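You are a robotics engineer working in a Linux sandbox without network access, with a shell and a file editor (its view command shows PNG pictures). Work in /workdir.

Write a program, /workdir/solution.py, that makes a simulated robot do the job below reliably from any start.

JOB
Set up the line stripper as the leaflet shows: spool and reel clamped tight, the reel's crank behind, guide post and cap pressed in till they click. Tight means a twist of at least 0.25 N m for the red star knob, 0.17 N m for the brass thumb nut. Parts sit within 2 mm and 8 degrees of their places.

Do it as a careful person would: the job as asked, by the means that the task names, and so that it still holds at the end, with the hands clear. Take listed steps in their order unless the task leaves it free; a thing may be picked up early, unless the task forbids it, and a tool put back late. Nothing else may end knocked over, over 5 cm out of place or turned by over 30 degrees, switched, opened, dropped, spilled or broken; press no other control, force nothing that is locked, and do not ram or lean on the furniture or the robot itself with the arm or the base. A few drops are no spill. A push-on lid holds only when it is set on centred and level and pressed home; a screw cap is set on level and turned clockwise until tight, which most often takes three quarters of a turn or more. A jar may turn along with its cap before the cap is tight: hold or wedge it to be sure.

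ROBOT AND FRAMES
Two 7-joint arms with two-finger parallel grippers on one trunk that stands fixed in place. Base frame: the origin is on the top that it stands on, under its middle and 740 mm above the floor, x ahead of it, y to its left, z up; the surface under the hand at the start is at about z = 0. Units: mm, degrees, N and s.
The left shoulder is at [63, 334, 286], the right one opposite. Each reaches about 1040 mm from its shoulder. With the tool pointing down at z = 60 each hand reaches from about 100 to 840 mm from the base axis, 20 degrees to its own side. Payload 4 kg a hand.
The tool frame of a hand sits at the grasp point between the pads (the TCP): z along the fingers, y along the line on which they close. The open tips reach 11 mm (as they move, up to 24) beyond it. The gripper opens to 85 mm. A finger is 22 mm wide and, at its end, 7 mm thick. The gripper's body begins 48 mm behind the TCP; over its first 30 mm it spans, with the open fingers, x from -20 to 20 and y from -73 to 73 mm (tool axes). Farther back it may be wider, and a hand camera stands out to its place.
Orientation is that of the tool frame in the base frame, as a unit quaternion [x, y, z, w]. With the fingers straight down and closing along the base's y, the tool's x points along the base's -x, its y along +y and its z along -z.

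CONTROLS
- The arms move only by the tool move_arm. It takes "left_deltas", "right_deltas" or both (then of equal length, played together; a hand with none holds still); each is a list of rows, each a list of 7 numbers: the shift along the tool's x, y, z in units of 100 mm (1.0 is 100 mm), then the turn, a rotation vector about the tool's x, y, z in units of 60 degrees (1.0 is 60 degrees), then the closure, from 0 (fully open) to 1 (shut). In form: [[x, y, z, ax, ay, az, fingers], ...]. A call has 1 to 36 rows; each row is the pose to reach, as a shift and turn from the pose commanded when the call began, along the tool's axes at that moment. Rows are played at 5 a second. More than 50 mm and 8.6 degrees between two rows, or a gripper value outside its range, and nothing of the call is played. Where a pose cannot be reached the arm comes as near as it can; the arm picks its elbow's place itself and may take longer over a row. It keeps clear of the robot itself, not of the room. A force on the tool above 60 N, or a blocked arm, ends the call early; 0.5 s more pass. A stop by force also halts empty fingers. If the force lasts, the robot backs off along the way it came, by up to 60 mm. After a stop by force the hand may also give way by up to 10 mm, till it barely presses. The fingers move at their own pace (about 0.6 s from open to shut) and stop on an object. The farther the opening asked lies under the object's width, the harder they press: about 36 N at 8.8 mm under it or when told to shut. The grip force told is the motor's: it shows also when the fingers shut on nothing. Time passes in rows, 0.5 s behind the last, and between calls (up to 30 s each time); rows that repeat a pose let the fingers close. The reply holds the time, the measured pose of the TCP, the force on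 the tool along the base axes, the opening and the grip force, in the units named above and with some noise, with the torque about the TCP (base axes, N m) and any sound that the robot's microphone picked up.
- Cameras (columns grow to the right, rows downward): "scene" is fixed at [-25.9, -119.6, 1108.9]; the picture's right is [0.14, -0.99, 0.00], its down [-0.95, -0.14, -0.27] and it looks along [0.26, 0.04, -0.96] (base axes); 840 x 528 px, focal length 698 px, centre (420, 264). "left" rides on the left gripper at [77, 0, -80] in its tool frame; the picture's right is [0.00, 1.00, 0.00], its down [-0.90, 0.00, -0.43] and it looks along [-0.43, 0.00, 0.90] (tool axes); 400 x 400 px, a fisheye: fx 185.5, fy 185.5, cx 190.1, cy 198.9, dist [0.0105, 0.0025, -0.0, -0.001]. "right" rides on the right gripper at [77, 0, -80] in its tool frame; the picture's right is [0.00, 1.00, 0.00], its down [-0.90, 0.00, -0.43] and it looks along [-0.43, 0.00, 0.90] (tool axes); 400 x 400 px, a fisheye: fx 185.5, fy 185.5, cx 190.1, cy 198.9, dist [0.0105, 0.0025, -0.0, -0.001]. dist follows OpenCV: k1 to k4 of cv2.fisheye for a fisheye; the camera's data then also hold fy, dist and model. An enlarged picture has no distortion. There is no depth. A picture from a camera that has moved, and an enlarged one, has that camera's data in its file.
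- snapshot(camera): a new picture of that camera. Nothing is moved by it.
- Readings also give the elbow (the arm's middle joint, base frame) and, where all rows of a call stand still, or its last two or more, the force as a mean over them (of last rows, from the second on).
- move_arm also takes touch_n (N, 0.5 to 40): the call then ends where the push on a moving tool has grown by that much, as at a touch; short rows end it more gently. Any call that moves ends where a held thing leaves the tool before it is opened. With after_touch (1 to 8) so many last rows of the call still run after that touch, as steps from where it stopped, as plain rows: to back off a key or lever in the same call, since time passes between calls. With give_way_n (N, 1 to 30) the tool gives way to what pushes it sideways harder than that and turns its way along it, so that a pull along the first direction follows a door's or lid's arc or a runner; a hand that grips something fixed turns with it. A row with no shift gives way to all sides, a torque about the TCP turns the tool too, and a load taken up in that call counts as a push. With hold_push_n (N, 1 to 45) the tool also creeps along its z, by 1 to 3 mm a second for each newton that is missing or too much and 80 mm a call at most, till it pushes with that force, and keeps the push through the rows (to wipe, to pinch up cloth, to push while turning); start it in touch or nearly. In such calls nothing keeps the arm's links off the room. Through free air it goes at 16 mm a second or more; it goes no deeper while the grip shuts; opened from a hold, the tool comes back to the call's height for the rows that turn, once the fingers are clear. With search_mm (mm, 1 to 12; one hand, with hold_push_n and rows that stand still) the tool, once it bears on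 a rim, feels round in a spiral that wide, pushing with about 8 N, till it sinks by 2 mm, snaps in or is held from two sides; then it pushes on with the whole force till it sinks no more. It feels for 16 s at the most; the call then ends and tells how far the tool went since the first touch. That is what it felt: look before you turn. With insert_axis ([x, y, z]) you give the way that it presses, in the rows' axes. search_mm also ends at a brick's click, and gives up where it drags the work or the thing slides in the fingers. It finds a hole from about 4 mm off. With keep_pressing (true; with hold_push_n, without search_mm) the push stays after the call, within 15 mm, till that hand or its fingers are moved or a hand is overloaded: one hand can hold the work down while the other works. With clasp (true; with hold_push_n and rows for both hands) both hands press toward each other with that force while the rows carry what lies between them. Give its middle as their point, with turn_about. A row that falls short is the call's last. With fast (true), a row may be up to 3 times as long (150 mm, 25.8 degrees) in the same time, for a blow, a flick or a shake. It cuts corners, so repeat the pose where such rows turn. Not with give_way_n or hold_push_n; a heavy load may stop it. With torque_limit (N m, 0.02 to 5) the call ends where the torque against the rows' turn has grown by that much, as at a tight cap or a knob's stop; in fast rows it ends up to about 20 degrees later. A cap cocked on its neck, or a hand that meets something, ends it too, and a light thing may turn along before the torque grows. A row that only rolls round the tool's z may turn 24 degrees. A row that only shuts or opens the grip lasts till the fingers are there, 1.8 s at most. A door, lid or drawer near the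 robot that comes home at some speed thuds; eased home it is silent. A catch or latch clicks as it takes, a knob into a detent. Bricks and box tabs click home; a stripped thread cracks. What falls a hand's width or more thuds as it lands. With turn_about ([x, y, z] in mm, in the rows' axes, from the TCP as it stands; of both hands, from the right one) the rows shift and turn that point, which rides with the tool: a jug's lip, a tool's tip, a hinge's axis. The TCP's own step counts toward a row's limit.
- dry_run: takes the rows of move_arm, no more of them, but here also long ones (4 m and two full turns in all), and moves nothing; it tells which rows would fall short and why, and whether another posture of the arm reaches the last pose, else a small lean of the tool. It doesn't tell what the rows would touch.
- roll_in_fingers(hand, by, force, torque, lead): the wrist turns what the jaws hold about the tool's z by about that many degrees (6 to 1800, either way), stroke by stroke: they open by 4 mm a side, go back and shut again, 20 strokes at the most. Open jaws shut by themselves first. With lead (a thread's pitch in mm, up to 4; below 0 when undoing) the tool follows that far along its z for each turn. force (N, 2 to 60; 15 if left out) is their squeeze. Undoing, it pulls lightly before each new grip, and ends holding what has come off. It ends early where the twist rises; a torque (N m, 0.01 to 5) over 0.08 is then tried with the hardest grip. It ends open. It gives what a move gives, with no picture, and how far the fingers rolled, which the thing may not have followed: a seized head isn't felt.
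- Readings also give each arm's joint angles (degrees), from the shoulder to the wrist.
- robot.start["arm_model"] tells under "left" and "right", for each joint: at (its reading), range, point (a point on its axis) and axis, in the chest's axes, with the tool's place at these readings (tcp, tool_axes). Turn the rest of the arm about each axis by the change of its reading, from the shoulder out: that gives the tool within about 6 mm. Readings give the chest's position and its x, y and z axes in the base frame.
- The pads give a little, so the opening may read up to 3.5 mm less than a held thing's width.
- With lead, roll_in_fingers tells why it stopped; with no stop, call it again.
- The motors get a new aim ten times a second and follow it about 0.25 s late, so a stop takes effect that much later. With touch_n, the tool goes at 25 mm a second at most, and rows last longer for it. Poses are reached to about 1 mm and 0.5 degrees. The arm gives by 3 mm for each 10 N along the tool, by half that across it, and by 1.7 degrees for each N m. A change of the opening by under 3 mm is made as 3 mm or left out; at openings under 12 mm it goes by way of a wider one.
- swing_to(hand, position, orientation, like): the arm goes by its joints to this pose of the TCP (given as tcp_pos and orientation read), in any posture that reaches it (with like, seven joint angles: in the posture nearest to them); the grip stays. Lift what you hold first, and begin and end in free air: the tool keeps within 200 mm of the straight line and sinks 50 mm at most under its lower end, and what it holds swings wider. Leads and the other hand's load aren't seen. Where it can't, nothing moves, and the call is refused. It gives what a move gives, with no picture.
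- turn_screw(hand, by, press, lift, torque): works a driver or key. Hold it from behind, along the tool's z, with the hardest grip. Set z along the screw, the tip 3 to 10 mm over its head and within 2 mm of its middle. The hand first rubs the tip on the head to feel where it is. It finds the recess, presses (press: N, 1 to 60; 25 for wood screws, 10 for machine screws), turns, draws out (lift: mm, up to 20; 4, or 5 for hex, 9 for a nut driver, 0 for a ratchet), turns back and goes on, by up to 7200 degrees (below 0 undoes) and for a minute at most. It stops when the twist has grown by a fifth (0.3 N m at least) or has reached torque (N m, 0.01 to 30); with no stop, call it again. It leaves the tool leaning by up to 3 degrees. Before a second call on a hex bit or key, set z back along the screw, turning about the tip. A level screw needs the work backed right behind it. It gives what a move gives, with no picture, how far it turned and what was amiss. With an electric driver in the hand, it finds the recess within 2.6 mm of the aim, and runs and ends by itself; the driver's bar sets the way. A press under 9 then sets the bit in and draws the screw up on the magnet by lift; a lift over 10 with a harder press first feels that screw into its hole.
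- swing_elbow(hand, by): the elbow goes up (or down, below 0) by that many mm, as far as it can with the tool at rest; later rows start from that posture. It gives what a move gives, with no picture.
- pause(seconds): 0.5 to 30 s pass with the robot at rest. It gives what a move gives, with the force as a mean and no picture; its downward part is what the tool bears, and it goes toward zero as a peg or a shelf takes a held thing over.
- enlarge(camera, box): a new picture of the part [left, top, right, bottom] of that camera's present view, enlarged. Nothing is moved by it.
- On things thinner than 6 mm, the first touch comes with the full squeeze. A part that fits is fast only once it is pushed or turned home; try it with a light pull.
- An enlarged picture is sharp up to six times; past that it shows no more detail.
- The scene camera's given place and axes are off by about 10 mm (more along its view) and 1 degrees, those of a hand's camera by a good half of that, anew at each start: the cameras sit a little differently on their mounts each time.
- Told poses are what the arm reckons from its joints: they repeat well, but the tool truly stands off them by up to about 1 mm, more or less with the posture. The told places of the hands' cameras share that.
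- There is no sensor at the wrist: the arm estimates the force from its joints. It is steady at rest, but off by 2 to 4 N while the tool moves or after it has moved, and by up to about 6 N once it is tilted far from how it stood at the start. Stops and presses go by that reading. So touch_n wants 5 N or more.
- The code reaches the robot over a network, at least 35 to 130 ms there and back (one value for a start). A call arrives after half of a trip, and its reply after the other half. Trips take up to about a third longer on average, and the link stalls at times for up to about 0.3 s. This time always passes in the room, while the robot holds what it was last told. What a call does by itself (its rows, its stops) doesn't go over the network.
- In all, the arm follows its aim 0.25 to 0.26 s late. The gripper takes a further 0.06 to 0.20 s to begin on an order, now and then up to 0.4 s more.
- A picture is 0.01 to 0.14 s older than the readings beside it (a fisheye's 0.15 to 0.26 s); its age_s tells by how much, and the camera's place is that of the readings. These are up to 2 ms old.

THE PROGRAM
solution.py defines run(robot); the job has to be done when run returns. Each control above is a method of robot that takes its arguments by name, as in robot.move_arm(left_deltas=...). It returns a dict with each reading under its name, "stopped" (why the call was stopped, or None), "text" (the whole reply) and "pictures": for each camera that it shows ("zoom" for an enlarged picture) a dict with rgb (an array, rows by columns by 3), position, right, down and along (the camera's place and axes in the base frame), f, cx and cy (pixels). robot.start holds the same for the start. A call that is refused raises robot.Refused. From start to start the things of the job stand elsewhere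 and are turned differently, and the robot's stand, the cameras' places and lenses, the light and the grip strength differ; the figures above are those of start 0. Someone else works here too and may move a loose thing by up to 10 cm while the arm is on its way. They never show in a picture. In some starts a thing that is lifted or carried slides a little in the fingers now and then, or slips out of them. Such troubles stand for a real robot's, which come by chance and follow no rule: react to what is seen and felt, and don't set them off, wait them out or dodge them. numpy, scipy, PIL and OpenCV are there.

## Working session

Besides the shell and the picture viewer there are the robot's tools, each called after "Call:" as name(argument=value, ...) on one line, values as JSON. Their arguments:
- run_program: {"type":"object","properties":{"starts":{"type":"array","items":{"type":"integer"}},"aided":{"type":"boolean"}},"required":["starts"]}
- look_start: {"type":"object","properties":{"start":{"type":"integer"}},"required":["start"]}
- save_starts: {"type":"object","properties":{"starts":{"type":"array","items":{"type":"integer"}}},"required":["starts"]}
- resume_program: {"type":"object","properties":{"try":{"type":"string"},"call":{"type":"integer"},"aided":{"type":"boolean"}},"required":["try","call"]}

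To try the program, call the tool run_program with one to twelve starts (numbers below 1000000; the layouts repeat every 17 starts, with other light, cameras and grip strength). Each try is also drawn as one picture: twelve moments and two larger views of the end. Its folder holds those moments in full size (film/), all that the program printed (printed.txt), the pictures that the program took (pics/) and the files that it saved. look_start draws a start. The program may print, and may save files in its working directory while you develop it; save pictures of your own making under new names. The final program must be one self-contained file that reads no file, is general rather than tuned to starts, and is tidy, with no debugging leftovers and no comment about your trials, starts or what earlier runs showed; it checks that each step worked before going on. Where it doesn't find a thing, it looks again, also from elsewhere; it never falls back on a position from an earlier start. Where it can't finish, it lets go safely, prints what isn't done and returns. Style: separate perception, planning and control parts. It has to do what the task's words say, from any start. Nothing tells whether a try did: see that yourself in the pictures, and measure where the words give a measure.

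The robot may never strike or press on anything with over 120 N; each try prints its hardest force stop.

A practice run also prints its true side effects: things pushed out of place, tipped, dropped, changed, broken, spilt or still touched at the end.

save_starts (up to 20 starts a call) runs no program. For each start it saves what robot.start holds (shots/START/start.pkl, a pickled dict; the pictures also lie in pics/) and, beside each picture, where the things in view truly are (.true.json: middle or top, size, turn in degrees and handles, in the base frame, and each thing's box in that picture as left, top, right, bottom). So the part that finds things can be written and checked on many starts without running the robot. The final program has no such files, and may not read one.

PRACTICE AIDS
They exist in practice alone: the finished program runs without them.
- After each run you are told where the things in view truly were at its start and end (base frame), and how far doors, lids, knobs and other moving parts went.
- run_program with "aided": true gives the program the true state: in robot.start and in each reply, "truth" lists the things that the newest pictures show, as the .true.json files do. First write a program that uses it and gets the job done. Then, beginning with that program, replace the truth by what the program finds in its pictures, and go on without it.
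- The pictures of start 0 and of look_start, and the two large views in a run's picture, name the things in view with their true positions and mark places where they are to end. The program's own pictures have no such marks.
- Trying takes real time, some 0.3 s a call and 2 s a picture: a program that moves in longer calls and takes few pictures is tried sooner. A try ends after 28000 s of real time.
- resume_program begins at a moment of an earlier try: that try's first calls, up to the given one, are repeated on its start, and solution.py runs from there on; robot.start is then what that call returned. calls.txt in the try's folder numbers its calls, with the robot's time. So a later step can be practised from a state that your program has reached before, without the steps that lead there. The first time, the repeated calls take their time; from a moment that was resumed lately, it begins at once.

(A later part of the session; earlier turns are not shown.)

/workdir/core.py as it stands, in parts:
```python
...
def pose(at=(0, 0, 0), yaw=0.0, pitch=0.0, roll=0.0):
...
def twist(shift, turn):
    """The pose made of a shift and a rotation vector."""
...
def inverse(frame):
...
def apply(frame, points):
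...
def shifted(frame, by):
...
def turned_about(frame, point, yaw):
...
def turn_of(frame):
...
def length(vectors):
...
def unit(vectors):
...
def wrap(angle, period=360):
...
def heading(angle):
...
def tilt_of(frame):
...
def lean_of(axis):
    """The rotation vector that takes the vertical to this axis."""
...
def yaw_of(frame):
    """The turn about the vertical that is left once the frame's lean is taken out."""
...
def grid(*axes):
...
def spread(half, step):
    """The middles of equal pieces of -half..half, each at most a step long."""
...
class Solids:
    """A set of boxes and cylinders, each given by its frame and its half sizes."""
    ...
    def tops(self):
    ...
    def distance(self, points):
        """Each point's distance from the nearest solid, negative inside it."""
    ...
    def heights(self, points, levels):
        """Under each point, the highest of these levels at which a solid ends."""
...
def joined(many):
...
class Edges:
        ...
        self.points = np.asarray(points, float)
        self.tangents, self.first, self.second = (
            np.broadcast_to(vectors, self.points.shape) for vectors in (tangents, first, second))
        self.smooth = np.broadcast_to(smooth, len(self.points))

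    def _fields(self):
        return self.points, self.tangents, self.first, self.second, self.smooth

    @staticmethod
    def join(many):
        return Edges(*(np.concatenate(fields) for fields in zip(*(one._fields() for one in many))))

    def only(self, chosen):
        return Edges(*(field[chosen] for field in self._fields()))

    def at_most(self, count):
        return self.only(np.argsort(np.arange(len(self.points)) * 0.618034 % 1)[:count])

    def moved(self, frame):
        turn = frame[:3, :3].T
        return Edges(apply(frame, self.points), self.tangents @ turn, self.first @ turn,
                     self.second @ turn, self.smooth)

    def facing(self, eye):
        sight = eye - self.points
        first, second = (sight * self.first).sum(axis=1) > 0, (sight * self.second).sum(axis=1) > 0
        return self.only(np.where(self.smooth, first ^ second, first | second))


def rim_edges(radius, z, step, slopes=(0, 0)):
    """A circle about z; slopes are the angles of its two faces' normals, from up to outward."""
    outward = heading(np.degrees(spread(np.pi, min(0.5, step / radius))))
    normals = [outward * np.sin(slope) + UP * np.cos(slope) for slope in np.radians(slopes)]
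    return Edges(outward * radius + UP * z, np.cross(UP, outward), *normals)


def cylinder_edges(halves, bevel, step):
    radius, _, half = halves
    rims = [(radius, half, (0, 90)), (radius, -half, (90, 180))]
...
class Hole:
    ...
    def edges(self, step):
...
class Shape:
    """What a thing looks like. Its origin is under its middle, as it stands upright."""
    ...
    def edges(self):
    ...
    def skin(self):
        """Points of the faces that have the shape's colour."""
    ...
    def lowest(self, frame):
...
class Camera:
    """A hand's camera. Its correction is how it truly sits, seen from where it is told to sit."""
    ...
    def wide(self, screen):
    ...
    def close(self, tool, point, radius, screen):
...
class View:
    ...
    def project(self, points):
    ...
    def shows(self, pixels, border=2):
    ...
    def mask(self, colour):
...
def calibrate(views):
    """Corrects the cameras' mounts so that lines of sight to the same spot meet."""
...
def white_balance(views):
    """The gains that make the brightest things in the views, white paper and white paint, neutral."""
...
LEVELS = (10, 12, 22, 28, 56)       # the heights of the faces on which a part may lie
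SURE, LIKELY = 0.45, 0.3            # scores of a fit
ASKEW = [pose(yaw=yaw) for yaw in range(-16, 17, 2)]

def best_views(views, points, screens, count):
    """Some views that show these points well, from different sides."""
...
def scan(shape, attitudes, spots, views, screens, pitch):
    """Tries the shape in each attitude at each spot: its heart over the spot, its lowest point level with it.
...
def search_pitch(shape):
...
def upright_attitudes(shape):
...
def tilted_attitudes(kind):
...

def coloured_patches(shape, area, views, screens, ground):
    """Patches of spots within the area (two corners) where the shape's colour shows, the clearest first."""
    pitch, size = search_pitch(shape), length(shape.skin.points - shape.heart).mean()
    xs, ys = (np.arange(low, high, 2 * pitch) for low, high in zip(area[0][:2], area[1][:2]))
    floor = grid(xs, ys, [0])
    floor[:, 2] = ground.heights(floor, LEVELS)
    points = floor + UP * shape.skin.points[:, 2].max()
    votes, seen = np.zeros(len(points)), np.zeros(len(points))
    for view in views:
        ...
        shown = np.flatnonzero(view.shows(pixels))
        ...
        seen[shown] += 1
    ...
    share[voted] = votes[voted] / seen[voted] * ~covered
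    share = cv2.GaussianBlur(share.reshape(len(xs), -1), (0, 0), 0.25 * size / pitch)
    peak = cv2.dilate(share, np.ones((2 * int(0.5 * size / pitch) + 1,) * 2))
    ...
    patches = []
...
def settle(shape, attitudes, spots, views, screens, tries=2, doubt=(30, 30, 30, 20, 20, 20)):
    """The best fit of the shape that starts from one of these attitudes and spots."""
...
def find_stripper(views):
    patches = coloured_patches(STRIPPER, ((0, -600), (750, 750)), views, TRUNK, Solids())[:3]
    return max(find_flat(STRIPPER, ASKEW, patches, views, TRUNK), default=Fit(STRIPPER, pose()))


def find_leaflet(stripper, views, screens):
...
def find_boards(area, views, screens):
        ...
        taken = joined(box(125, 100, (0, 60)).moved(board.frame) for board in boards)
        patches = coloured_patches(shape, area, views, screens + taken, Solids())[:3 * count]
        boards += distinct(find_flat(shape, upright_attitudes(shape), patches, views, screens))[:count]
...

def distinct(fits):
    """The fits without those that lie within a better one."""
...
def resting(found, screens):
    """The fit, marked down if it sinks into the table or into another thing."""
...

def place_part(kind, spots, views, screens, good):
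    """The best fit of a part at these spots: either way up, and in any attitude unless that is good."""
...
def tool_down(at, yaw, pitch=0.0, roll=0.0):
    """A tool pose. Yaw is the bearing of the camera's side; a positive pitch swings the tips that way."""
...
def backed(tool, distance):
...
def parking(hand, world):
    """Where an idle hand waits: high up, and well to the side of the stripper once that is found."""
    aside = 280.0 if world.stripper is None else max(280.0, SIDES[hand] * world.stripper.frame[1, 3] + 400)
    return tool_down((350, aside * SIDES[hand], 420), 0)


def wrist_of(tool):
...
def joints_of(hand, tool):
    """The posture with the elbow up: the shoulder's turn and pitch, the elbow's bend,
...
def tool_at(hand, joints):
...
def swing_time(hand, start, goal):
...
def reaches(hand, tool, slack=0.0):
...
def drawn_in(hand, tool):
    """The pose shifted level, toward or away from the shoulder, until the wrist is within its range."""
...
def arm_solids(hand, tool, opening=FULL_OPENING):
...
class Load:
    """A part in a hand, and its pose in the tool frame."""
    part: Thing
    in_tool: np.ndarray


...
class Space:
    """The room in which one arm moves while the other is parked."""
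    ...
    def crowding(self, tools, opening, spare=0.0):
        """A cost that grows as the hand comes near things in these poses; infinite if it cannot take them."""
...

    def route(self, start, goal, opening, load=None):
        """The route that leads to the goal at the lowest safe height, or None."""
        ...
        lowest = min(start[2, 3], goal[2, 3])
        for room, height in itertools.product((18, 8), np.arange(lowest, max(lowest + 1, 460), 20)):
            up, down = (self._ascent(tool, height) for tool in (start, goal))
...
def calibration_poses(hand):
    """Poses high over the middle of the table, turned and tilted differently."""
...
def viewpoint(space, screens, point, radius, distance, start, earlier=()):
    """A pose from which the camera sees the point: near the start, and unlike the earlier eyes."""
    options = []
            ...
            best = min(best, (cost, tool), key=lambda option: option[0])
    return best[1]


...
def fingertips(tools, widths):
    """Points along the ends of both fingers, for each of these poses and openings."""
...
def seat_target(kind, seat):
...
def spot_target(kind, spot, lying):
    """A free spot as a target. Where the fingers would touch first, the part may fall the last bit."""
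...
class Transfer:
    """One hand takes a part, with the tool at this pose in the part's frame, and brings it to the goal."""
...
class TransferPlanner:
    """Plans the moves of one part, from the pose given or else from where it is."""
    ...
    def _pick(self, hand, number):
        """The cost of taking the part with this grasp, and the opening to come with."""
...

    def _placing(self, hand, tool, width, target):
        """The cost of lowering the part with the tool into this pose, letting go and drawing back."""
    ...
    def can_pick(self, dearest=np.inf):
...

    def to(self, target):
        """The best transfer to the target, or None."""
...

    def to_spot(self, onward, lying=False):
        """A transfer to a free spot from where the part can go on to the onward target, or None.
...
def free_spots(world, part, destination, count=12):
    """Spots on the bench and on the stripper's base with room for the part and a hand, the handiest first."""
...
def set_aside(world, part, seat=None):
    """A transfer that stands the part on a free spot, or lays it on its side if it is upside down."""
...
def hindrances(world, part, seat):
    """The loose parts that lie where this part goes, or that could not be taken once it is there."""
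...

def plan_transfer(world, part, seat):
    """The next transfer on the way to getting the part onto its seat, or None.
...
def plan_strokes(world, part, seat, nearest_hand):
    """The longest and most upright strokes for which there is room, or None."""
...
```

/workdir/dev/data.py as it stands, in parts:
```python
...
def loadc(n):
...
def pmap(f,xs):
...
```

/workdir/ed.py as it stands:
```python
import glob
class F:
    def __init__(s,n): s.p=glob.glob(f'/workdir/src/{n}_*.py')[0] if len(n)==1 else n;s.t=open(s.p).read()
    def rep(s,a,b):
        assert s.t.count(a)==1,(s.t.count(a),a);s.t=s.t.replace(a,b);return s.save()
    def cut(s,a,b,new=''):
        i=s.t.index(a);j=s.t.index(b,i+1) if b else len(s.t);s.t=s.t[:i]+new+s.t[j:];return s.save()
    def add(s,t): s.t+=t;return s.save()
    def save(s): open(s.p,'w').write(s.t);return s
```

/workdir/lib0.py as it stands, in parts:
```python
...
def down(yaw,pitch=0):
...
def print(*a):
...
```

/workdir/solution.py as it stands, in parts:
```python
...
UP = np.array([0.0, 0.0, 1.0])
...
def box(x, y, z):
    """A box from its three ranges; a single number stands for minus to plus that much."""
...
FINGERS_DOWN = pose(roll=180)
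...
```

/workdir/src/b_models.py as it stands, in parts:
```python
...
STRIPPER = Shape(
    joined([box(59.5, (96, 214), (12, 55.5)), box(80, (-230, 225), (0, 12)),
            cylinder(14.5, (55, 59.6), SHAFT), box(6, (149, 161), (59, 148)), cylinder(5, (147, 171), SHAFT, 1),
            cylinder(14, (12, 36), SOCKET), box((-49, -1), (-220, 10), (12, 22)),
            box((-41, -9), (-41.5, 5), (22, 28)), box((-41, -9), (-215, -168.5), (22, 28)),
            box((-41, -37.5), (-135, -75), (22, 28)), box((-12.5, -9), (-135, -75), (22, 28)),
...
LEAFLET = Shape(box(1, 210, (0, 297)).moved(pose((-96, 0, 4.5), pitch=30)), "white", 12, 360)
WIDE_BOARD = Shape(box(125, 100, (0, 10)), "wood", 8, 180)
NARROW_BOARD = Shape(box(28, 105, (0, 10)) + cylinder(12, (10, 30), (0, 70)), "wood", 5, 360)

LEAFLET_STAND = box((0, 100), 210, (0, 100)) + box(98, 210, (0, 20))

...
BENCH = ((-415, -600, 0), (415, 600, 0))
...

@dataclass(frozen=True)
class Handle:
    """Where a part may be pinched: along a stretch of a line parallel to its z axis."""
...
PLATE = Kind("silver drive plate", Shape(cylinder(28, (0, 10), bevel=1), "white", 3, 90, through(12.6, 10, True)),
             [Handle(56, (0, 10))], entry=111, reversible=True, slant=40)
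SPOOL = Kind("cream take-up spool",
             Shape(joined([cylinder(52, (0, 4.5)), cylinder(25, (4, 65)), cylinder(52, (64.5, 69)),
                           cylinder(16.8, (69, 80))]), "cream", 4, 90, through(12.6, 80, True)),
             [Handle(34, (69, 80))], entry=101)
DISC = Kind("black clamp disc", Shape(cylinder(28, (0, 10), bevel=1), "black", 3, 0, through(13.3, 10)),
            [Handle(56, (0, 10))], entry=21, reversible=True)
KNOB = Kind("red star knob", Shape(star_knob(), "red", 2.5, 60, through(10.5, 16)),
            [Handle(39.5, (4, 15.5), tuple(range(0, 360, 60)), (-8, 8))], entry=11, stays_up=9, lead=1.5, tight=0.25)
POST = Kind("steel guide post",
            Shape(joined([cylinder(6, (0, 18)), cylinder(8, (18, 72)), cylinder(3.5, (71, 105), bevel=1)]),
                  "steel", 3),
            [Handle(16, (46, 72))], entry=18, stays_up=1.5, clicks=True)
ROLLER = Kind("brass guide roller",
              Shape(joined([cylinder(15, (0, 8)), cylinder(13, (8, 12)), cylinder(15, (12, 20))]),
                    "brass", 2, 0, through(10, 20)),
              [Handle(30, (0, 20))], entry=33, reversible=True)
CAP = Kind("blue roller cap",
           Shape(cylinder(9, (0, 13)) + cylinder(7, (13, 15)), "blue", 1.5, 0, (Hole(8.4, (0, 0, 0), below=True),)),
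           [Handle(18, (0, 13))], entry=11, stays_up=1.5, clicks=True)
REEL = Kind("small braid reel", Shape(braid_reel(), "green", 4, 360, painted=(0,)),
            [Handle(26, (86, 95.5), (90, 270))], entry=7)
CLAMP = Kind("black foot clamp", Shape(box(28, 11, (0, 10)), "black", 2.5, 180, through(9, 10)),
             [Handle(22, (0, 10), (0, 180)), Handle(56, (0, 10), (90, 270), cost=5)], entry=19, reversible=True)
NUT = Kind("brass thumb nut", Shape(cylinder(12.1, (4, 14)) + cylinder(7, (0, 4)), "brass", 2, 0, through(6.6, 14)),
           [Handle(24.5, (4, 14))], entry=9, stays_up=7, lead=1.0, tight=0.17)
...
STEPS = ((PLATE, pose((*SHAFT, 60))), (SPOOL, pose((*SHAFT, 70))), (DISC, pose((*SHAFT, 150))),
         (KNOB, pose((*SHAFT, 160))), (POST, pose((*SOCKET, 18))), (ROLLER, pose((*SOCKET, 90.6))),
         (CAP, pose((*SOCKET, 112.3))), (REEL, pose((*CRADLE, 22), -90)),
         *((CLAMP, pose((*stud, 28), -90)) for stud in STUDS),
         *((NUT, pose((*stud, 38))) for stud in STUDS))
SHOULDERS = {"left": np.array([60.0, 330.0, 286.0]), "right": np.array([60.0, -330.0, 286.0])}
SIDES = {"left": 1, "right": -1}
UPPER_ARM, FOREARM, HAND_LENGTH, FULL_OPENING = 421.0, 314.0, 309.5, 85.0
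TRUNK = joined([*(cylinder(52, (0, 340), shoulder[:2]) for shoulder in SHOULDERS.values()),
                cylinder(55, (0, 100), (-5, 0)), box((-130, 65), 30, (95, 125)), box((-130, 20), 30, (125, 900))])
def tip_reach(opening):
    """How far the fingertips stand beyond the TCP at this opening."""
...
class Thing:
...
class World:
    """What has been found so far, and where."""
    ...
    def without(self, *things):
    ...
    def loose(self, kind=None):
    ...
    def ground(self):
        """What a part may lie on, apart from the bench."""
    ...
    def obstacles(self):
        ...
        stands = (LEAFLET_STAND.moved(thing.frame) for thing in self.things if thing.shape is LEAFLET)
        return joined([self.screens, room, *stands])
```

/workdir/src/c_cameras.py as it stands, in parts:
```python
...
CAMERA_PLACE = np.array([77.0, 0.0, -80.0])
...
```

```bash
cd /workdir && cat > tmp/e.py <<'E'
from ed import F
F('e').rep("    aside = 280.0 if world.stripper is None else max(280.0, SIDES[hand] * world.stripper.frame[1, 3] + 400)\n",
"    aside = 280.0\n    if world.stripper:\n        aside = max(SIDES[hand] * world.stripper.frame[1, 3] + 460, 480 if hand == \"left\" else 0)\n")
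d=F('d')
d.cut("def coloured_patches","    share = cv2.GaussianBlur",'''def coloured_patches(shape, area, views, screens, ground=Solids(), height=None):
    """Patches of spots within the area (two corners) where the shape's colour shows, the clearest first."""
    pitch, size = search_pitch(shape), length(shape.skin.points - shape.heart).mean()
    xs, ys = (np.arange(low, high, 2 * pitch) for low, high in zip(area[0][:2], area[1][:2]))
    floor = grid(xs, ys, [0])
    floor[:, 2] = ground.heights(floor, LEVELS)
    points = floor + UP * (height or shape.skin.points[:, 2].max())
    sightings = []
    for view in views:
        pixels = view.project(points)
        shown = np.flatnonzero(view.shows(pixels))
        columns, rows = pixels[shown].round().astype(int).T
        sightings.append((shown, view.mask(shape.colour)[rows, columns]))
    shown, votes = (np.concatenate(field) for field in zip(*sightings))
    share = np.bincount(shown, votes, len(points)) / (np.bincount(shown, None, len(points)) + 0.3)
    share[share < 0.2] = 0
    voted = np.flatnonzero(share)
    share[voted] *= screens.distance(points[voted] + UP * 2) > 3
''')
d.rep("views, TRUNK, Solids())[:3]","views, TRUNK)[:3]").rep("screens + taken, Solids())","screens + taken)")
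d.cut("def place_part",None,'''def either_way(kind, found, views, screens):
    """The better of this fit and of the same turned over or, for the reel, turned round."""
    shape = kind.shape
    flips = [pose(yaw=180)] if kind is REEL else [] if kind.reversible else [pose(roll=180)]
    turned = [fit(shape, found.frame @ pose(shape.heart) @ flip @ pose(-shape.heart), views, screens, 3)
              for flip in flips]
    return max(resting(option, screens) for option in [found] + turned)


def place_part(kind, spots, views, screens, any_attitude):
    """The best fit of a part at these spots."""
    shape = kind.shape
    options = [settle(shape, upright_attitudes(shape), spots, views, screens, tries=2 if shape.period else 1)]
    if any_attitude:
        options.append(settle(shape, tilted_attitudes(kind), spots, views, screens, tries=3))
    return either_way(kind, max(options, key=lambda option: resting(option, screens)), views, screens)


def find_parts(kind, count, area, views, world, any_attitude):
    """Fits for that many of the likeliest places of such a part in the area, the most certain first."""
    shape, screens, places = kind.shape, world.screens, []
    for spots in coloured_patches(shape, area, views, screens, world.ground)[:120]:
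        nominal = spots.mean(axis=0) + shape.radius * 0.8 * heading(np.arange(0, 360, 45)) + UP * (shape.middle[2] + 12)
        chosen = best_views(views, nominal, screens, 4)
        placing = scan(shape, upright_attitudes(shape), spots, chosen[:2], screens, search_pitch(shape))[0]
        places.append((resting(placing, screens).score + placing.score, spots, chosen))
    likeliest = sorted(range(len(places)), key=lambda number: -places[number][0])[:count]
    if any_attitude:
        likeliest = {*likeliest, *range(min(count, len(places)))}
    fits = [place_part(kind, *places[number][1:], screens, any_attitude) for number in likeliest]
    for board in world.things:
        if kind is POST and board.shape is NARROW_BOARD:
            frame = board.frame @ pose(POST_HOLDER)
            chosen = best_views(views, apply(frame, grid([0], [0], [30, 70, 100])), screens, 4)
            fits.append(fit(shape, frame, chosen, screens, 4))
    return distinct(fits)


def refit(kind, frame, views, world):
    """The pose of a part that lies about there, from close views."""
    shape, screens = kind.shape, world.screens
    found = either_way(kind, fit(shape, frame, views, screens, 4), views, screens)
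    if found.score < CLEAR:
        offsets = spread(8 + 0.3 * shape.radius, search_pitch(shape))
        spots = grid(offsets, offsets, (-6, 0, 6)) + (*apply(frame, shape.heart)[:2], shape.lowest(frame))
        found = max(found, place_part(kind, spots, views, screens, True))
    return levelled(found, views, world)


def levelled(found, views, world):
    """A part that lies very nearly flat on a known face lies on it exactly."""
    shape, frame = found.shape, found.frame
    lean = lean_of(frame[:3, 2] * np.sign(frame[2, 2]))
    if length(lean) > 2.5 + 40 / shape.radius:
        return found
    frame = twist(found.middle, -lean) @ pose(-found.middle) @ frame
    under = world.ground.heights(apply(frame, shape.edges.at_most(20).points), LEVELS)
    gap = min(shape.lowest(frame) - under, key=abs)
    if abs(gap) > 3:
        return found
    flat = fit(shape, shifted(frame, -UP * gap), views, world.screens, 1.5, LEVEL_MOVES)
    return Fit(shape, flat.frame, found.score)
''')
d.rep("SURE, LIKELY = 0.45, 0.3            # scores of a fit\n","CLEAR, SURE, LIKELY, POSSIBLE = 0.55, 0.45, 0.35, 0.15     # scores of a fit\nLEVEL_MOVES = (30, 30, 0.01, 0.001, 0.001, 20)\n").rep("screens,\n                           doubt=(30, 30, 0.01, 0.001, 0.001, 20)))","screens, doubt=LEVEL_MOVES))")
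d.add('''

def fit_in_hand(shape, in_tool, tool, view, screens):
    """How a held part lies in the tool frame. The jaws let it slide along the pads and turn between them."""
    doubt = (20, 0.5, 20, 0.3, 15, 5)
    found = fit(shape, tool @ in_tool, [view], screens, 2.5, doubt, tool[:3, :3])
    if found.score < SURE:
        found = max(found, *(fit(shape, tool @ shifted(in_tool, slide), [view], screens, 4, doubt, tool[:3, :3])
                             for slide in grid((-4, 0, 4), [0], (-4, 0, 4, 8))))
    return Fit(shape, inverse(tool) @ found.frame, found.score)
''')
F('b').rep("LEAFLET_STAND =","POST_HOLDER = (0, 70, 12)\nLEAFLET_STAND =")
F('e').rep('''    """A part in a hand, and its pose in the tool frame."""
    part: Thing
    in_tool: np.ndarray
''','''    """A part in a hand: its pose in the tool frame, its width there, and how the camera last saw it."""
    part: Thing
    in_tool: np.ndarray
    width: float = 0.0
    seen: Fit = None
''')
E
PYTHONPATH=. python3 tmp/e.py
cat > src/g_control.py <<'E'

# ======================================================================================
# Control: the arms
# ======================================================================================

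ROWS_PER_CALL = 36
ROW_SHIFT, ROW_TURN, ROW_ROLL = 30.0, 8.0, 23.0
TOUCH = 7.0


class Trouble(Exception):
    """A step did not go as planned."""


class Dropped(Trouble):
    """The part has left the hand."""


def between(start, end, share):
    step = inverse(start) @ end
    return start @ twist(share * step[:3, 3], share * turn_of(step))


def paced(leg, row_shift):
    """The leg cut into rows, starting and ending gently."""
    steps = [inverse(a) @ b for a, b in zip(leg, leg[1:])]
    marks = np.cumsum([0] + [max(length(step[:3, 3]) / row_shift, length(turn_of(step)) / ROW_TURN) for step in steps])
    if marks[-1] < 1e-3:
        return []
    count = int(np.ceil(marks[-1] + 1.1))
    speeds = np.r_[0.5, np.ones(count - 2), 0.4]
    places = np.interp(np.cumsum(speeds) * marks[-1] / speeds.sum(), marks, np.arange(len(leg)))
    indices = np.minimum(places.astype(int), len(leg) - 2)
    return [between(leg[index], leg[index + 1], place - index) for index, place in zip(indices, places)]


class Arm:
    """An arm with its latest readings."""

    def __init__(self, robot, hand):
        self.robot, self.hand = robot, hand
        self.camera = Camera(robot, hand)
        self.opening = FULL_OPENING
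        self.load = None
        self.clicked = False
        self._read(robot.start)

    def _read(self, reply):
        def reading(name):
            return np.array(reply[f"{self.hand}_{name}"], float)

        self.tool = pose(reading("tcp_pos"))
        self.tool[:3, :3] = Rotation.from_quat(reading("orientation")).as_matrix()
        self.force, self.torque = reading("contact_force"), reading("torque")
        self.width = float(reading("width"))
        self.stopped = reply.get("stopped") or ""
        self.clicked |= any(sound in str(reply.get("heard")) for sound in ("snap", "click"))
        if self.load and ("left the tool" in self.stopped or self.width < self.load.width - 5):
            raise Dropped(f"the {self.load.part.kind.name} has slipped out")

    @property
    def solids(self):
        return arm_solids(self.hand, self.tool, self.width)

    def play(self, poses, origin=None, **options):
        """Goes through the poses, one a row. Tells whether it got to the end.
        The origin is the pose last asked for, where something has pushed the tool away from it."""
        origin = self.tool if origin is None else origin
        closure = float(np.clip(1 - self.opening / FULL_OPENING, 0, 1))
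        for first in range(0, len(poses), ROWS_PER_CALL):
            batch = poses[first:first + ROWS_PER_CALL]
            steps = [inverse(origin) @ tool for tool in batch]
            rows = [[*np.r_[step[:3, 3] / 100, turn_of(step) / 60].round(6).tolist(), closure] for step in steps]
            self._read(self.robot.move_arm(**{f"{self.hand}_deltas": rows}, **options))
            if self.stopped:
                return False
            origin = batch[-1]
        return True

    def rest(self, rows=2, **options):
        return self.play([self.tool] * rows, **options)

    def set_opening(self, opening, rows=1):
        self.opening = min(opening, FULL_OPENING)
        self.rest(rows)

    def follow(self, leg, row_shift=ROW_SHIFT):
        """Goes along the leg through free air."""
        if leg and not self.play(paced([self.tool, *leg], row_shift)):
            raise Trouble(f"the {self.hand} arm has met something")

    def feel(self, *stretches):
        """Goes to each pose at its pace, in mm a row, until it touches something. Tells whether it did."""
        rows = [self.tool]
        for goal, row_shift in stretches:
            rows += paced([rows[-1], goal], row_shift)
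        return not self.play(rows[1:], touch_n=TOUCH)

    def swing(self, goal, splits=2):
        """Goes to a pose by the joints, into the posture with the elbow up."""
        joints, side = joints_of(self.hand, goal), SIDES[self.hand]
        like = np.insert(joints, 2, 0) * (-side, 1, 1, 1, side, 1, side)
        try:
            self._read(self.robot.swing_to(hand=self.hand, position=goal[:3, 3].tolist(), like=like.tolist(),
                                           orientation=Rotation.from_matrix(goal[:3, :3]).as_quat().tolist()))
        except self.robot.Refused as refusal:
            if not splits:
                raise Trouble(f"the {self.hand} arm cannot get there: {refusal}") from refusal
            for stop in (tool_at(self.hand, (joints_of(self.hand, self.tool) + joints) / 2), goal):
                self.swing(stop, splits - 1)
        if self.stopped:
            raise Trouble(f"the {self.hand} arm has met something")


class Rig:
    """Both arms. One works while the other is parked."""

    def __init__(self, robot, world):
        self.world = world
        self.arms = {hand: Arm(robot, hand) for hand in SIDES}
        self.arm = self.arms["left"]

    @property
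    def solids(self):
        return joined(arm.solids for arm in self.arms.values())

    def spread_out(self):
        """Parks both arms from where they are, high above everything."""
        for hand, arm in self.arms.items():
            arm.swing(parking(hand, self.world))

    def use(self, hand):
        if hand != self.arm.hand:
            self.park()
            self.arm = self.arms[hand]
        return self.arm

    def park(self):
        self.go(parking(self.arm.hand, self.world))

    def go(self, goal):
        arm = self.arm
        space = Space(arm.hand, self.world.without(arm.load and arm.load.part))
        routes = space.routes(arm.tool, goal, arm.width, arm.load)
        if not routes:
            raise Trouble(f"the {arm.hand} arm has no free way")
        for route in routes:
            arm.follow(route.up[1:])
            for stop in route.across:
                arm.swing(stop)
            arm.follow(route.down[1:], 15)


# ======================================================================================
# Control: working in contact
# ======================================================================================

def reach_down(arm, tool):
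    """Brings the open hand along its fingers to the pose."""
    if arm.feel((backed(tool, 40), 5), (backed(tool, 8), 4), (tool, 2)):
        short = apply(inverse(arm.tool), tool[:3, 3])[2]
        arm.follow([backed(arm.tool, 3)])
        if short > 2.5:
            raise Trouble("the fingers have landed on something")
    elif length(arm.tool[:3, 3] - tool[:3, 3]) > 2.5:
        raise Trouble("the hand has fallen short")
    else:
        arm.play([tool])


def grip(arm, transfer):
    tool = transfer.part.frame @ transfer.grasp
    reach_down(arm, tool)
    offset = apply(inverse(arm.tool), tool[:3, 3]) * (1, 0, 1)
    arm.set_opening(0, rows=2)
    if not -4 < arm.width - transfer.width < 2.5:
        raise Trouble(f"the fingers have missed the {transfer.part.kind.name}")
    arm.load = Load(transfer.part, shifted(inverse(transfer.grasp), offset), arm.width)


def let_go(arm):
    """Opens the hand, notes where the part was left, and draws back."""
    load, arm.load = arm.load, None
    load.part.frame = arm.tool @ load.in_tool
    arm.set_opening(load.width + RELEASE_GAP, rows=2)
    arm.follow([backed(arm.tool, HOVER)], 15)


def lower(arm, goal, entry):
    """Lowers the held part toward the goal until it bears on something. Tells how far above it that was."""
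    tool = goal @ inverse(arm.load.in_tool)
    above = arm.tool[2, 3] - tool[2, 3]
    stretches = [(entry + 5, 4), (max(entry - 28, 5), 1.5), (5, 4), (-8, 1.2)]
    arm.feel(*((shifted(tool, UP * height), pace) for height, pace in stretches if height < above))
    return arm.tool[2, 3] - tool[2, 3]


def ease(arm, by=2.0):
    arm.play([shifted(arm.tool, UP * by)])


def insert(arm, goal, entry):
    """Lowers the held part onto its seat. Where it catches on a rim, it feels round for the way."""
    kind = arm.load.part.kind
    for turn in (0, 4, -8, 0):
        if lower(arm, goal, entry) < 2.5:
            return
        ease(arm)
        if kind.shape.period == 90:
            arm.play([turned_about(arm.tool, goal[:3, 3], turn)])
        arm.rest(hold_push_n=8, search_mm=4, insert_axis=(-arm.tool[2, :3]).tolist())
        ease(arm)
        found = arm.tool @ arm.load.in_tool
        goal = shifted(found, UP * (goal[2, 3] - found[2, 3]))
    raise Trouble(f"the {kind.name} does not go onto its seat")


def press_home(arm, tool):
    """Presses with the shut fingers, harder and harder, until it clicks. Tells whether it did."""
    arm.rest()
    unloaded = arm.force[2]
    if not arm.feel((shifted(tool, UP * 5), 5), (shifted(tool, -UP * 9), 1.2)):
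        raise Trouble("there is nothing to press")
    for _ in range(14):
        push = arm.force[2] - unloaded
        if arm.clicked or push > 51:
            break
        arm.play([shifted(arm.tool, -UP * (2.0 if push < 40 else 1.0))] * 3)
    arm.play(paced([arm.tool, shifted(arm.tool, UP * 45)], 8))
    return arm.clicked


def screw_rows(tool, axis, start, end, lead, row_turn):
    """Poses of the tool turned clockwise about a vertical axis from one angle to another, following the thread."""
    if tilt_of(tool) < 179.9 or length((axis - tool[:3, 3])[:2]) > 0.05:
        row_turn = min(row_turn, ROW_TURN)
    angles = np.linspace(start, end, int(np.ceil(abs(end - start) / row_turn)) + 1)[1:]
    return [shifted(turned_about(tool, axis, -angle), -UP * lead * angle / 360) for angle in angles]


def start_thread(arm, axis, turn):
    """Gives the held part its first turn under a light push. Tells whether it then stands a light pull."""
    arm.play(screw_rows(arm.tool, axis, 0, turn, arm.load.part.kind.lead, ROW_TURN), torque_limit=0.6)
    height = arm.tool[2, 3]
    arm.play([shifted(arm.tool, UP * rise) for rise in (2, 4, 5, 5)])
    risen = arm.tool[2, 3] - height
    arm.play([shifted(arm.tool, -UP * drop) for drop in (2, 4, 4)])
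    return risen < 2.0


def tighten(arm, kind, axis, strokes, free_turn):
    """Screws a part down stroke by stroke, slowly once the free turn is used up. Tells the twist reached."""
    angle, total, twists = 0.0, 0.0, [0.0]
    reach_down(arm, strokes.start)
    aim = strokes.start
    while total < free_turn + 1500 and max(twists) < 1.5 * kind.tight and sum(t > 0.6 * kind.tight for t in twists) < 3:
        arm.opening = 0
        rows = screw_rows(strokes.start, axis, angle, strokes.sweep, kind.lead, ROW_ROLL if total < free_turn else 5.5)
        if arm.play([aim, *rows, rows[-1]], aim, torque_limit=0.5):
            turned, aim = strokes.sweep - angle, rows[-1]
        else:
            turned, aim = (yaw_of(aim @ inverse(arm.tool)) + 90) % 360 - 90, arm.tool
        held = arm.torque[2]
        arm.set_opening(strokes.opening)
        twists.append(held - arm.torque[2])
        angle, total = angle + turned, total + max(turned, 30)
        back = (angle + 1) % kind.shape.period - 1 if kind.shape.period else 0.0
        rows = screw_rows(strokes.start, axis, angle + 0.1, back, kind.lead, ROW_ROLL)
        if not arm.play(rows, aim):
            raise Trouble("the hand has met something while turning back")
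        angle, aim = back, rows[-1]
    arm.follow([backed(arm.tool, HOVER)], 15)
    return max(twists)
E
cat > src/h_job.py <<'E'

# ======================================================================================
# The job: looking round
# ======================================================================================

SURVEY_POINTS = ((-155, 450), (145, 450), (145, 150), (-155, 150))    # in the stripper's frame, for the left hand
SEARCH_ORDER = (REEL, SPOOL, POST, KNOB, CAP, PLATE, DISC, CLAMP, NUT, ROLLER)


class Lookout:
    """Moves the cameras about, and keeps the world up to date."""

    def __init__(self, rig):
        self.rig, self.world = rig, rig.world

    def survey(self):
        """Calibrates the cameras and finds the stripper, the furniture and the parts."""
        rig, world, views = self.rig, self.world, []
        rig.spread_out()
        for hand in SIDES:
            camera = rig.use(hand).camera
            own = camera.wide(rig.solids)
            for tool in calibration_poses(hand):
                rig.go(tool)
                own += camera.wide(rig.solids)
            camera.balance = white_balance(own)
            views += own
        rig.park()
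        calibrate(views)
        stripper = find_stripper(views)
        if stripper.score < POSSIBLE:
            raise Trouble("the stripper is not to be seen")
        world.things = [Thing(STRIPPER, stripper.frame), Thing(UNSEEN, stripper.frame)]
        world.things.append(Thing(LEAFLET, find_leaflet(stripper.frame, views, TRUNK + world.stripper.solids).frame))
        rig.spread_out()
        views += self._sweep((0, 0, 0))
        calibrate(views)
        world.things = [Thing(STRIPPER, find_stripper(views).frame)]
        world.things.append(Thing(LEAFLET, find_leaflet(world.stripper.frame, views, world.screens).frame))
        world.things += [Thing(board.shape, board.frame) for board in find_boards(self._bench, views, world.screens)]
        for any_attitude, kind in itertools.product((False, True), SEARCH_ORDER):
            count = self.missing(kind)
            fits = find_parts(kind, count + 2, self._bench, views, world, any_attitude)[:count] if count else []
            world.things += [Thing(kind.shape, found.frame, kind) for found in fits if found.score >= SURE]
        for kind in SEARCH_ORDER:
            self._follow_up(kind, self._bench, views)

    @property
    def _bench(self):
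        return apply(self.world.stripper.frame, BENCH)

    def missing(self, kind):
        return sum(other is kind for other, _ in STEPS) - sum(thing.kind is kind for thing in self.world.things)

    def _sweep(self, offset):
        """Wide views of the whole bench."""
        views = []
        for hand in sorted(SIDES, key=lambda hand: hand != self.rig.arm.hand):
            for x, y in SURVEY_POINTS[::-1]:
                point = apply(self.world.stripper.frame, (x, y * SIDES[hand], 0)) + offset
                if self._go_to_see(point, 100, 430, [hand], TRUNK):
                    views += self.rig.arm.camera.wide(self.rig.solids)
        return views

    def _go_to_see(self, point, radius, distance, hands, screens, eyes=()):
        """Brings the camera of one of these hands to where it sees the point. Tells whether it could."""
        rig = self.rig
        options = {hand: viewpoint(Space(hand, self.world), screens, point, radius, distance, rig.arms[hand].tool, eyes)
                   for hand in hands}
        for hand in sorted(hands, key=lambda hand: options[hand][0] + 8 * (hand != rig.arm.hand)):
            if options[hand][1] is not None:
                rig.use(hand)
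                try:
                    rig.go(options[hand][1])
                    return True
                except Trouble as trouble:
                    print(trouble)
        return False

    def _views_of(self, part, count):
        """Close views of a part from different sides."""
        rig, radius, views = self.rig, part.shape.radius, []
        screens = self.world.without(part).screens
        point = part.middle + UP * (part.solids.tops.max() - part.middle[2]) / 2
        for _ in range(count):
            if self._go_to_see(point, 0.8 * radius, 200 + radius, SIDES, screens, [view.eye for view in views]):
                views.append(rig.arm.camera.close(rig.arm.tool, part.middle, radius + 20, rig.solids))
        return views

    def _follow_up(self, kind, area, views):
        """Takes a close look at each place where these views may show a missing part."""
        for found in find_parts(kind, 4, area, views, self.world, True)[:4] if self.missing(kind) else []:
            if self.missing(kind) and found.score >= POSSIBLE:
                part = Thing(kind.shape, found.frame, kind)
                self.world.things.append(part)
                try:
                    closer = self._views_of(part, 3)
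                finally:
                    self.world.things.remove(part)
                found = refit(kind, part.frame, closer, self.world)
                if found.score >= SURE:
                    self.world.things.append(Thing(kind.shape, found.frame, kind))

    def search(self, kind, around=None):
        """Looks for a missing part: round the point where it was last, then all over the bench."""
        wanted = self.missing(kind) - 1
        if around is not None:
            views, around = [], around * (1, 1, 0)
            for _ in range(3):
                if self._go_to_see(around, 100, 400, SIDES, TRUNK, [view.eye for view in views[::2]]):
                    views += self.rig.arm.camera.wide(self.rig.solids)
            self._follow_up(kind, np.clip([around - 250, around + 250], *self._bench), views)
        views = []
        for offset in ((40, 50, 0), (-60, -60, 0)):
            if self.missing(kind) > wanted:
                views += self._sweep(offset)
                self._follow_up(kind, self._bench, views)

    def lose(self, part):
        self.world.things.remove(part)
        self.search(part.kind, part.middle)

    def inspect(self, part):
        """Measures where the part lies, and gives the views. If it is gone, it is searched for."""
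        views = self._views_of(part, 2)
        found = refit(part.kind, part.frame, views, self.world.without(part))
        if found.score < LIKELY:
            self.lose(part)
            raise Trouble(f"the {part.kind.name} was no longer in its place")
        part.frame = found.frame
        return views

    def confirm(self, part, views):
        """A last look from over the part, just before the hand goes down."""
        rig, world = self.rig, self.world.without(part)
        view = rig.arm.camera.close(rig.arm.tool, part.middle, part.shape.radius + 12, rig.solids)
        found = fit(part.shape, part.frame, [view], world.screens, 3, LEVEL_MOVES)
        if found.score < 0.3 or length(found.middle - part.middle) > 3:
            return False
        part.frame = levelled(fit(part.shape, part.frame, views + [view], world.screens, 2), views + [view], world).frame
        return True

    def look_in_hand(self):
        """Follows how the held part has moved in the fingers since the last such look."""
        arm, load = self.rig.arm, self.rig.arm.load
        shape = load.part.shape
        view = arm.camera.close(arm.tool, apply(arm.tool @ load.in_tool, shape.middle), shape.radius + 10, self.rig.solids)
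        expected = load.seen.frame if load.seen else load.in_tool
        seen = fit_in_hand(shape, expected, arm.tool, view, self.world.without(load.part).screens)
        if seen.score >= LIKELY:
            load.in_tool = slid(load, seen)
            load.seen = seen


def slid(load, seen):
    """The pose of a held part after a look at it. The first look counts only where it clearly differs
    from the plan; later ones count by how they differ from the one before."""
    before = load.seen or Fit(seen.shape, load.in_tool)
    shift, turn = (seen.middle - before.middle) * (1, 0, 1), turn_of(seen.frame @ inverse(before.frame))
    sight = unit(before.middle - CAMERA_PLACE)
    if load.seen:
        shift *= length(np.cross(shift, sight)) > 0.3 or length(shift) > 2
    else:
        shift -= sight * shift[2] / sight[2]
        shift *= np.interp(length(shift), (1, 2), (0.4, 1))
    turn *= length(turn) > 1.5 + 30 / seen.shape.radius
    middle = apply(load.in_tool, seen.shape.middle)
    return twist(middle + shift, turn) @ pose(-middle) @ load.in_tool


# ======================================================================================
# The job: the leaflet's steps
# ======================================================================================

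ATTEMPTS = 10


def misfit(part, seat):
    """How far the part is off its seat: sideways, upward and in its attitude."""
    shape, local = part.shape, inverse(seat) @ part.frame
    offset = apply(local, shape.middle) - shape.middle
    if part.kind.reversible and local[2, 2] < 0:
        local = local @ pose(roll=180)
    return length(offset[:2]), offset[2], max(tilt_of(local), abs(wrap(yaw_of(local), shape.period or 1e-6)))


def sits(part, seat, raised=0.0):
    aside, above, angle = misfit(part, seat)
    return aside < 2.5 and -4 < above < raised + 2.5 and angle < 7


class Fitter:
    def __init__(self, robot):
        self.world = World()
        self.rig = Rig(robot, self.world)
        self.lookout = Lookout(self.rig)

    def work(self):
        """Does the steps in their order. Gives the names of the parts that are not fitted."""
        self.lookout.survey()
        for number, (kind, seat) in enumerate(STEPS):
            if not self._do_step(kind, self.world.stripper.frame @ seat):
                return [kind.name for kind, _ in STEPS[number:]]
            print(f"The {kind.name} is fitted.")
        return []

    def _do_step(self, kind, seat):
        for _ in range(ATTEMPTS):
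            try:
                self._free_hand()
                if self._advance(kind, seat):
                    return True
            except Trouble as trouble:
                print(f"Trying again: {trouble}.")
        return False

    def _advance(self, kind, seat):
        """Does the next thing that the step needs. Tells whether the step is complete."""
        world, lookout = self.world, self.lookout
        if not world.loose(kind):
            lookout.search(kind)
        if not world.loose(kind):
            raise Trouble(f"no {kind.name} is to be seen")
        part = min(world.loose(kind), key=lambda part: length(part.middle - seat[:3, 3]) + 100 * len(part.missed))
        for other in list(hindrances(world, part, seat)):
            self._clear_away(other)
        views = lookout.inspect(part)
        if sits(part, seat, raised=kind.stays_up + 1):
            part.fitted = self._fasten(part, seat)
            return part.fitted
        transfer = TransferPlanner(world, part).to(seat_target(kind, seat)) or set_aside(world, part, seat)
        if transfer:
            self._carry_out(transfer, views)
        elif not any(self._clear_away(other) for other in crowders(world, part)):
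            raise Trouble(f"there is no way to take the {kind.name}")
        return False

    def _clear_away(self, part):
        views = self.lookout.inspect(part)
        transfer = set_aside(self.world, part)
        if transfer:
            self._carry_out(transfer, views)
        return bool(transfer)

    def _carry_out(self, transfer, views):
        self._take(transfer, views)
        self._put(transfer.goal, transfer.target)

    def _take(self, transfer, views):
        part, arm = transfer.part, self.rig.use(transfer.hand)
        tool = part.frame @ transfer.grasp
        missed, part.missed = part.missed, (*part.missed, tool)
        arm.set_opening(transfer.opening)
        self.rig.go(backed(tool, HOVER))
        if not self.lookout.confirm(part, views):
            raise Trouble(f"the {part.kind.name} is not where it was")
        try:
            grip(arm, transfer)
        except Trouble:
            arm.set_opening(transfer.opening)
            arm.follow([backed(tool, HOVER)], 15)
            raise
        part.missed = missed
        self.lookout.look_in_hand()
        arm.follow([shifted(arm.tool, UP * 25)], 8)

    def _put(self, goal, target):
        arm = self.rig.arm
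        self.rig.go(shifted(goal, UP * (target.entry + 20)) @ inverse(arm.load.in_tool))
        self.lookout.look_in_hand()
        arm.follow([shifted(goal, UP * (target.entry + 10)) @ inverse(arm.load.in_tool)], 6)
        arm.clicked = False
        if target.entry:
            insert(arm, goal, target.entry)
        else:
            lower(arm, goal, 0)
        ease(arm)
        if target.turn:
            print("thread holds", start_thread(arm, (arm.tool @ arm.load.in_tool)[:3, 3], target.turn))
        self.clicked = arm.clicked
        let_go(arm)

    def _free_hand(self):
        """After a trouble: sets down what the hand still holds, or looks for what it has lost."""
        arm = self.rig.arm
        if not arm.load:
            return
        load, part = arm.load, arm.load.part
        part.frame = arm.tool @ load.in_tool
        try:
            arm.rest()
            goal, target = plan_set_down(self.world, arm.hand, arm.tool, load)
            self._put(goal, target)
        except Dropped:
            arm.load, part.frame = None, arm.tool @ load.in_tool
            arm.set_opening(load.width + RELEASE_GAP)
            arm.follow([drawn_in(arm.hand, shifted(arm.tool, UP * 60))], 15)
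            self.lookout.lose(part)

    def _fasten(self, part, seat):
        """Presses or screws a part home that lies on its seat. Tells whether it is fast."""
        kind, rig = part.kind, self.rig
        if kind.clicks and not self.clicked:
            hand, tool = plan_press(self.world, part, seat, rig.arm.hand, rig.arm.tool)
            arm = rig.use(hand)
            arm.set_opening(0)
            rig.go(shifted(tool, UP * 25))
            arm.clicked = False
            return press_home(arm, tool)
        if kind.lead:
            strokes = plan_strokes(self.world, part, seat, rig.arm.hand)
            if not strokes:
                raise Trouble(f"there is no room to turn the {kind.name}")
            arm = rig.use(strokes.hand)
            arm.set_opening(strokes.opening)
            rig.go(backed(strokes.start, HOVER))
            free_turn = 360 * (min(misfit(part, seat)[1], kind.stays_up) - 1.5) / kind.lead - strokes.sweep
            reached = tighten(arm, kind, seat[:3, 3], strokes, free_turn)
            print(f"The {kind.name} has taken a twist of {reached:.2f} N m.")
            part.frame = seat @ pose(yaw=yaw_of(arm.tool @ FINGERS_DOWN))
            self.lookout.inspect(part)
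            return sits(part, seat)
        return True


def run(robot):
    fitter = Fitter(robot)
    undone = fitter.work()
    fitter.rig.park()
    print(f"Not done: {', '.join(undone)}." if undone else "The stripper is set up.")
E
cat > tmp/e.py <<'E'
from ed import F
F('b').rep("POST_HOLDER =","UNSEEN = Shape(box(415, 600, (0, 130)), \"white\", 100)    # stands for the parts until they are found\n\nPOST_HOLDER =")
e=F('e')
e.rep("    return best[1]\n","    return best\n").rep('"""A pose from which the camera sees the point: near the start, and unlike the earlier eyes."""','"""The cost of, and a pose for, seeing the point: near the start, and unlike the earlier eyes."""')
e.rep("    def route(self, start, goal, opening, load=None):",'''    def routes(self, start, goal, opening, load=None):
        """One route to the goal, else two by way of a pose in the open, else none."""
        direct = self.route(start, goal, opening, load)
        if direct:
            return [direct]
        for radius, turn in itertools.product((330, 480, 250), (-45, 0, -70)):
            turn *= SIDES[self.hand]
            stop = tool_down(SHOULDERS[self.hand] + radius * heading(turn) + UP * 30, turn)
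            routes = [self.route(start, stop, opening, load), self.route(stop, goal, opening, load)]
            if all(routes):
                return routes
        return []

    def route(self, start, goal, opening, load=None):''').rep("itertools.product((18, 8),","itertools.product((18, 6),")
f=F('f')
f.cut("def plan_transfer","@dataclass\nclass Strokes",'''def crowders(world, part):
    """The loose parts round this one that leave no room to take it, the nearest first."""
    for other in sorted(world.without(part).loose(), key=lambda other: length(other.middle - part.middle)):
        if length(other.middle - part.middle) < 180 and TransferPlanner(world.without(other), part).can_pick():
            yield other


def plan_set_down(world, hand, tool, load):
    """A free spot as a target for a part that is in the hand, and its pose there."""
    planner, grasp, options = TransferPlanner(world, load.part), inverse(load.in_tool), []
    for lying in (False, True):
        for spot in free_spots(planner.world, load.part, tool[:3, 3]):
            target = spot_target(load.part.kind, spot, lying)
            for goal, cost in zip(*planner.goals(target, grasp, load.width)):
                cost += planner.placing(hand, goal @ grasp, load.width, target) + swing_time(hand, tool, goal @ grasp) / 5
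                options += [(cost, goal, target)] * int(cost < np.inf)
            if options:
                return min(options, key=lambda option: option[0])[1:]
    return None


def plan_press(world, part, seat, nearest_hand, start):
    """A hand, and its pose with the shut fingertips on top of the part."""
    top = seat[:3, 3] + UP * (part.shape.solids.tops.max() + part.kind.stays_up)
    spaces = {hand: Space(hand, world.without(part)) for hand in SIDES}
    options = []
    for hand, yaw, slant in itertools.product(SIDES, range(0, 360, 30), (0, 8, -8)):
        tool = backed(tool_down(top, yaw, slant), tip_reach(0))
        way = swing_time(hand, start, tool) if hand == nearest_hand else 15
        options.append((spaces[hand].crowding([tool, shifted(tool, UP * 45)], 0) + abs(slant) + way / 5, hand, tool))
    return min(options, key=lambda option: option[0])[1:]


''')
f.cut("    def to(self, target):","    def to_spot",'''    @staticmethod
    def goals(target, grasp, width):
        """The target's poses that this grasp can bring the part into, and their costs."""
        tools = target.frames @ grasp
        tilts = np.degrees(np.arccos(np.clip(-tools[:, 2, 2], -1, 1)))
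        usable = np.flatnonzero((tilts < target.steepest + 1) & (np.abs(tools[:, 2, 1]) < 0.14))
        usable = usable[fingertips(tools[usable], width)[..., 2].min(axis=1) > target.floor + 1.2]
        return target.frames[usable], (target.costs + tilts / 8)[usable]

    def to(self, target):
        """The best transfer to the target, or None."""
        best, least, hopeless, tried = None, np.inf, np.inf, Counter()
        for grasp_cost, number in self._candidates:
            if grasp_cost > hopeless:
                break
            grasp, width, group = self.grasps.tools[number], self.grasps.widths[number], self.grasps.groups[number]
            goals, costs = self.goals(target, grasp, width) if tried[group] < 2 else ([], [])
            tried[group] += len(goals) > 0
            for hand, (goal, goal_cost) in itertools.product(SIDES, zip(goals, costs)):
                base, tool = grasp_cost + goal_cost, goal @ grasp
                pick_cost, opening = self._pick(hand, number) if base < hopeless else (np.inf, 0)
                if base + pick_cost < least and reaches(hand, tool):
                    cost = (base + pick_cost + self.placing(hand, tool, width, target)
                            + swing_time(hand, self.frame @ grasp, tool) / 5)
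                    if cost < least:
                        least, hopeless = cost, (cost + base) / 2 - 3
                        best = Transfer(self.part, hand, grasp, width, opening, goal, target, cost)
        return best

''').rep("def _placing(","def placing(")
E
PYTHONPATH=. python3 tmp/e.py
cat > tmp/t4.py <<'E'
from dev.data import *
FU=pickle.load(open('tmp/furn.pkl','rb'))
def job(n):
    V,c,T=loadc(n);t0=time.time()
    W=[v for v in V if v.tag in('cal','survey')]
    S,L,B=FU[n];w=World([Thing(STRIPPER,S),Thing(LEAFLET,L)]+[Thing(s,f) for s,f in zip((WIDE_BOARD,WIDE_BOARD,NARROW_BOARD),B)])
    area=apply(S,BENCH);s=f'{n}'
    def err(f,nm): return min([length(f.middle[:2]-t['centre'][:2]) for t in T if t['name']==nm]+[999])
    for a,k in itertools.product((False,True),SEARCH_ORDER):
        cnt=sum(x is k for x,_ in STEPS)-len(w.loose(k))
        if not cnt: continue
        F=find_parts(k,cnt+2,area,W,w,a)
        s+=' '+'*'*a+k.name.split()[-1][:4]+' '+' '.join(('%d' if err(f,k.name)<4 else '(%d)')%(100*f.score) for f in F[:cnt+1])
        w.things+=[Thing(k.shape,f.frame,k) for f in F[:cnt] if f.score>=SURE]
    print(s,f'{time.time()-t0:.0f}s',flush=True)
if __name__=='__main__': pmap(job,[int(a) for a in sys.argv[1:]] or ALL)
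E
timeout 570 ./py tmp/t4.py
```

```text
0 reel 52 spoo 67 (4) post 51 (23) knob 56 cap 47 (0) plat (47) (9) disc 57 (27) clam (77) 64 57 nut 69 56 (24) roll (12) (6) *roll (20) (18) 29s
1 reel 57 spoo 56 (11) post 57 (20) knob 54 cap 50 (0) plat (57) (49) disc 43 (41) clam 68 63 (48) nut 71 60 (30) roll 56 (16) *disc 44 (41) 31s
2 reel 53 spoo 68 (0) post (70) 53 knob 65 cap 53 plat (52) (0) disc 60 (13) clam 67 60 (36) nut 65 62 (30) roll 53 (11) 24s
3 reel 56 spoo 61 (9) post 52 (19) knob 61 cap 65 plat (47) (35) disc 54 (0) clam 56 51 (17) nut 64 55 (25) roll 51 (13) 23s
5 reel 53 spoo 44 (9) post 46 (18) knob 47 cap 48 (0) plat (63) (41) disc 26 (11) clam 54 53 (22) nut 60 57 (27) roll 15 (12) *spoo 44 (9) *disc (33) 26 *roll 39 (12) 50s
4 reel 52 spoo 70 (5) post (39) (20) knob 63 cap 52 (0) plat (10) (0) disc 33 (32) clam (18) (12) (0) nut 67 65 (14) roll (18) (9) *post (67) (54) *plat (34) (17) *disc 53 (32) *clam (39) (34) (30) *roll (22) (18) 87s
6 reel 59 spoo 65 (6) post 53 (21) knob 54 cap 59 (0) plat (26) (0) disc 62 (10) clam (65) 60 59 nut 64 60 (14) roll 52 (13) *plat (53) (35) 37s
8 reel 53 spoo 64 (2) post 60 (22) knob 66 cap 52 plat 41 (0) disc 58 (21) clam 65 (61) 56 nut 59 (25) 20 roll 52 (20) *plat 42 (5) *nut 64 57 47s
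7 reel 52 spoo 65 (8) post 52 (49) knob 48 cap 53 plat (39) (0) disc 60 (10) clam 50 (44) (39) nut 59 57 (30) roll 47 (17) *plat (49) (39) *clam 51 (44) 67s
9 reel 60 spoo 73 (7) post 55 (24) knob 71 cap 64 (0) plat 65 (0) disc 58 (13) clam 70 (60) (21) nut 73 72 (33) roll 58 (16) 21s
10 reel 48 spoo 69 (7) post 48 (18) knob 57 cap 51 (0) plat (29) (23) disc 55 (41) clam (52) 51 (40) nut 54 51 (28) roll 55 (10) *plat (52) (34) 38s
11 reel 54 spoo 46 (2) post 47 (16) knob 44 cap 40 (0) plat (0) (0) disc 47 (29) clam (76) 50 (49) nut 55 51 (20) roll 45 (16) *knob 44 *cap 42 (0) *plat (30) (11) 55s
12 reel 51 spoo 69 (5) post 55 (19) knob 62 cap 44 (0) plat 48 (23) disc 51 (13) clam 52 51 (33) nut 55 48 (13) roll 29 (13) *cap 44 (0) *roll 29 (20) 30s
15 reel 52 spoo 71 (5) post 60 (18) knob 63 cap 56 (0) plat (69) (46) disc 54 (10) clam (60) 41 40 nut 63 53 (32) roll 26 (11) *clam (72) 40 *roll 56 (16) 48s
13 reel 53 spoo 64 (5) post 54 (22) knob 53 (1) cap 54 plat 54 (18) disc 41 clam 41 (38) 30 nut 58 54 (27) roll 39 (8) *disc 42 (12) *clam 41 (38) 30 *roll 41 (15) 85s
```

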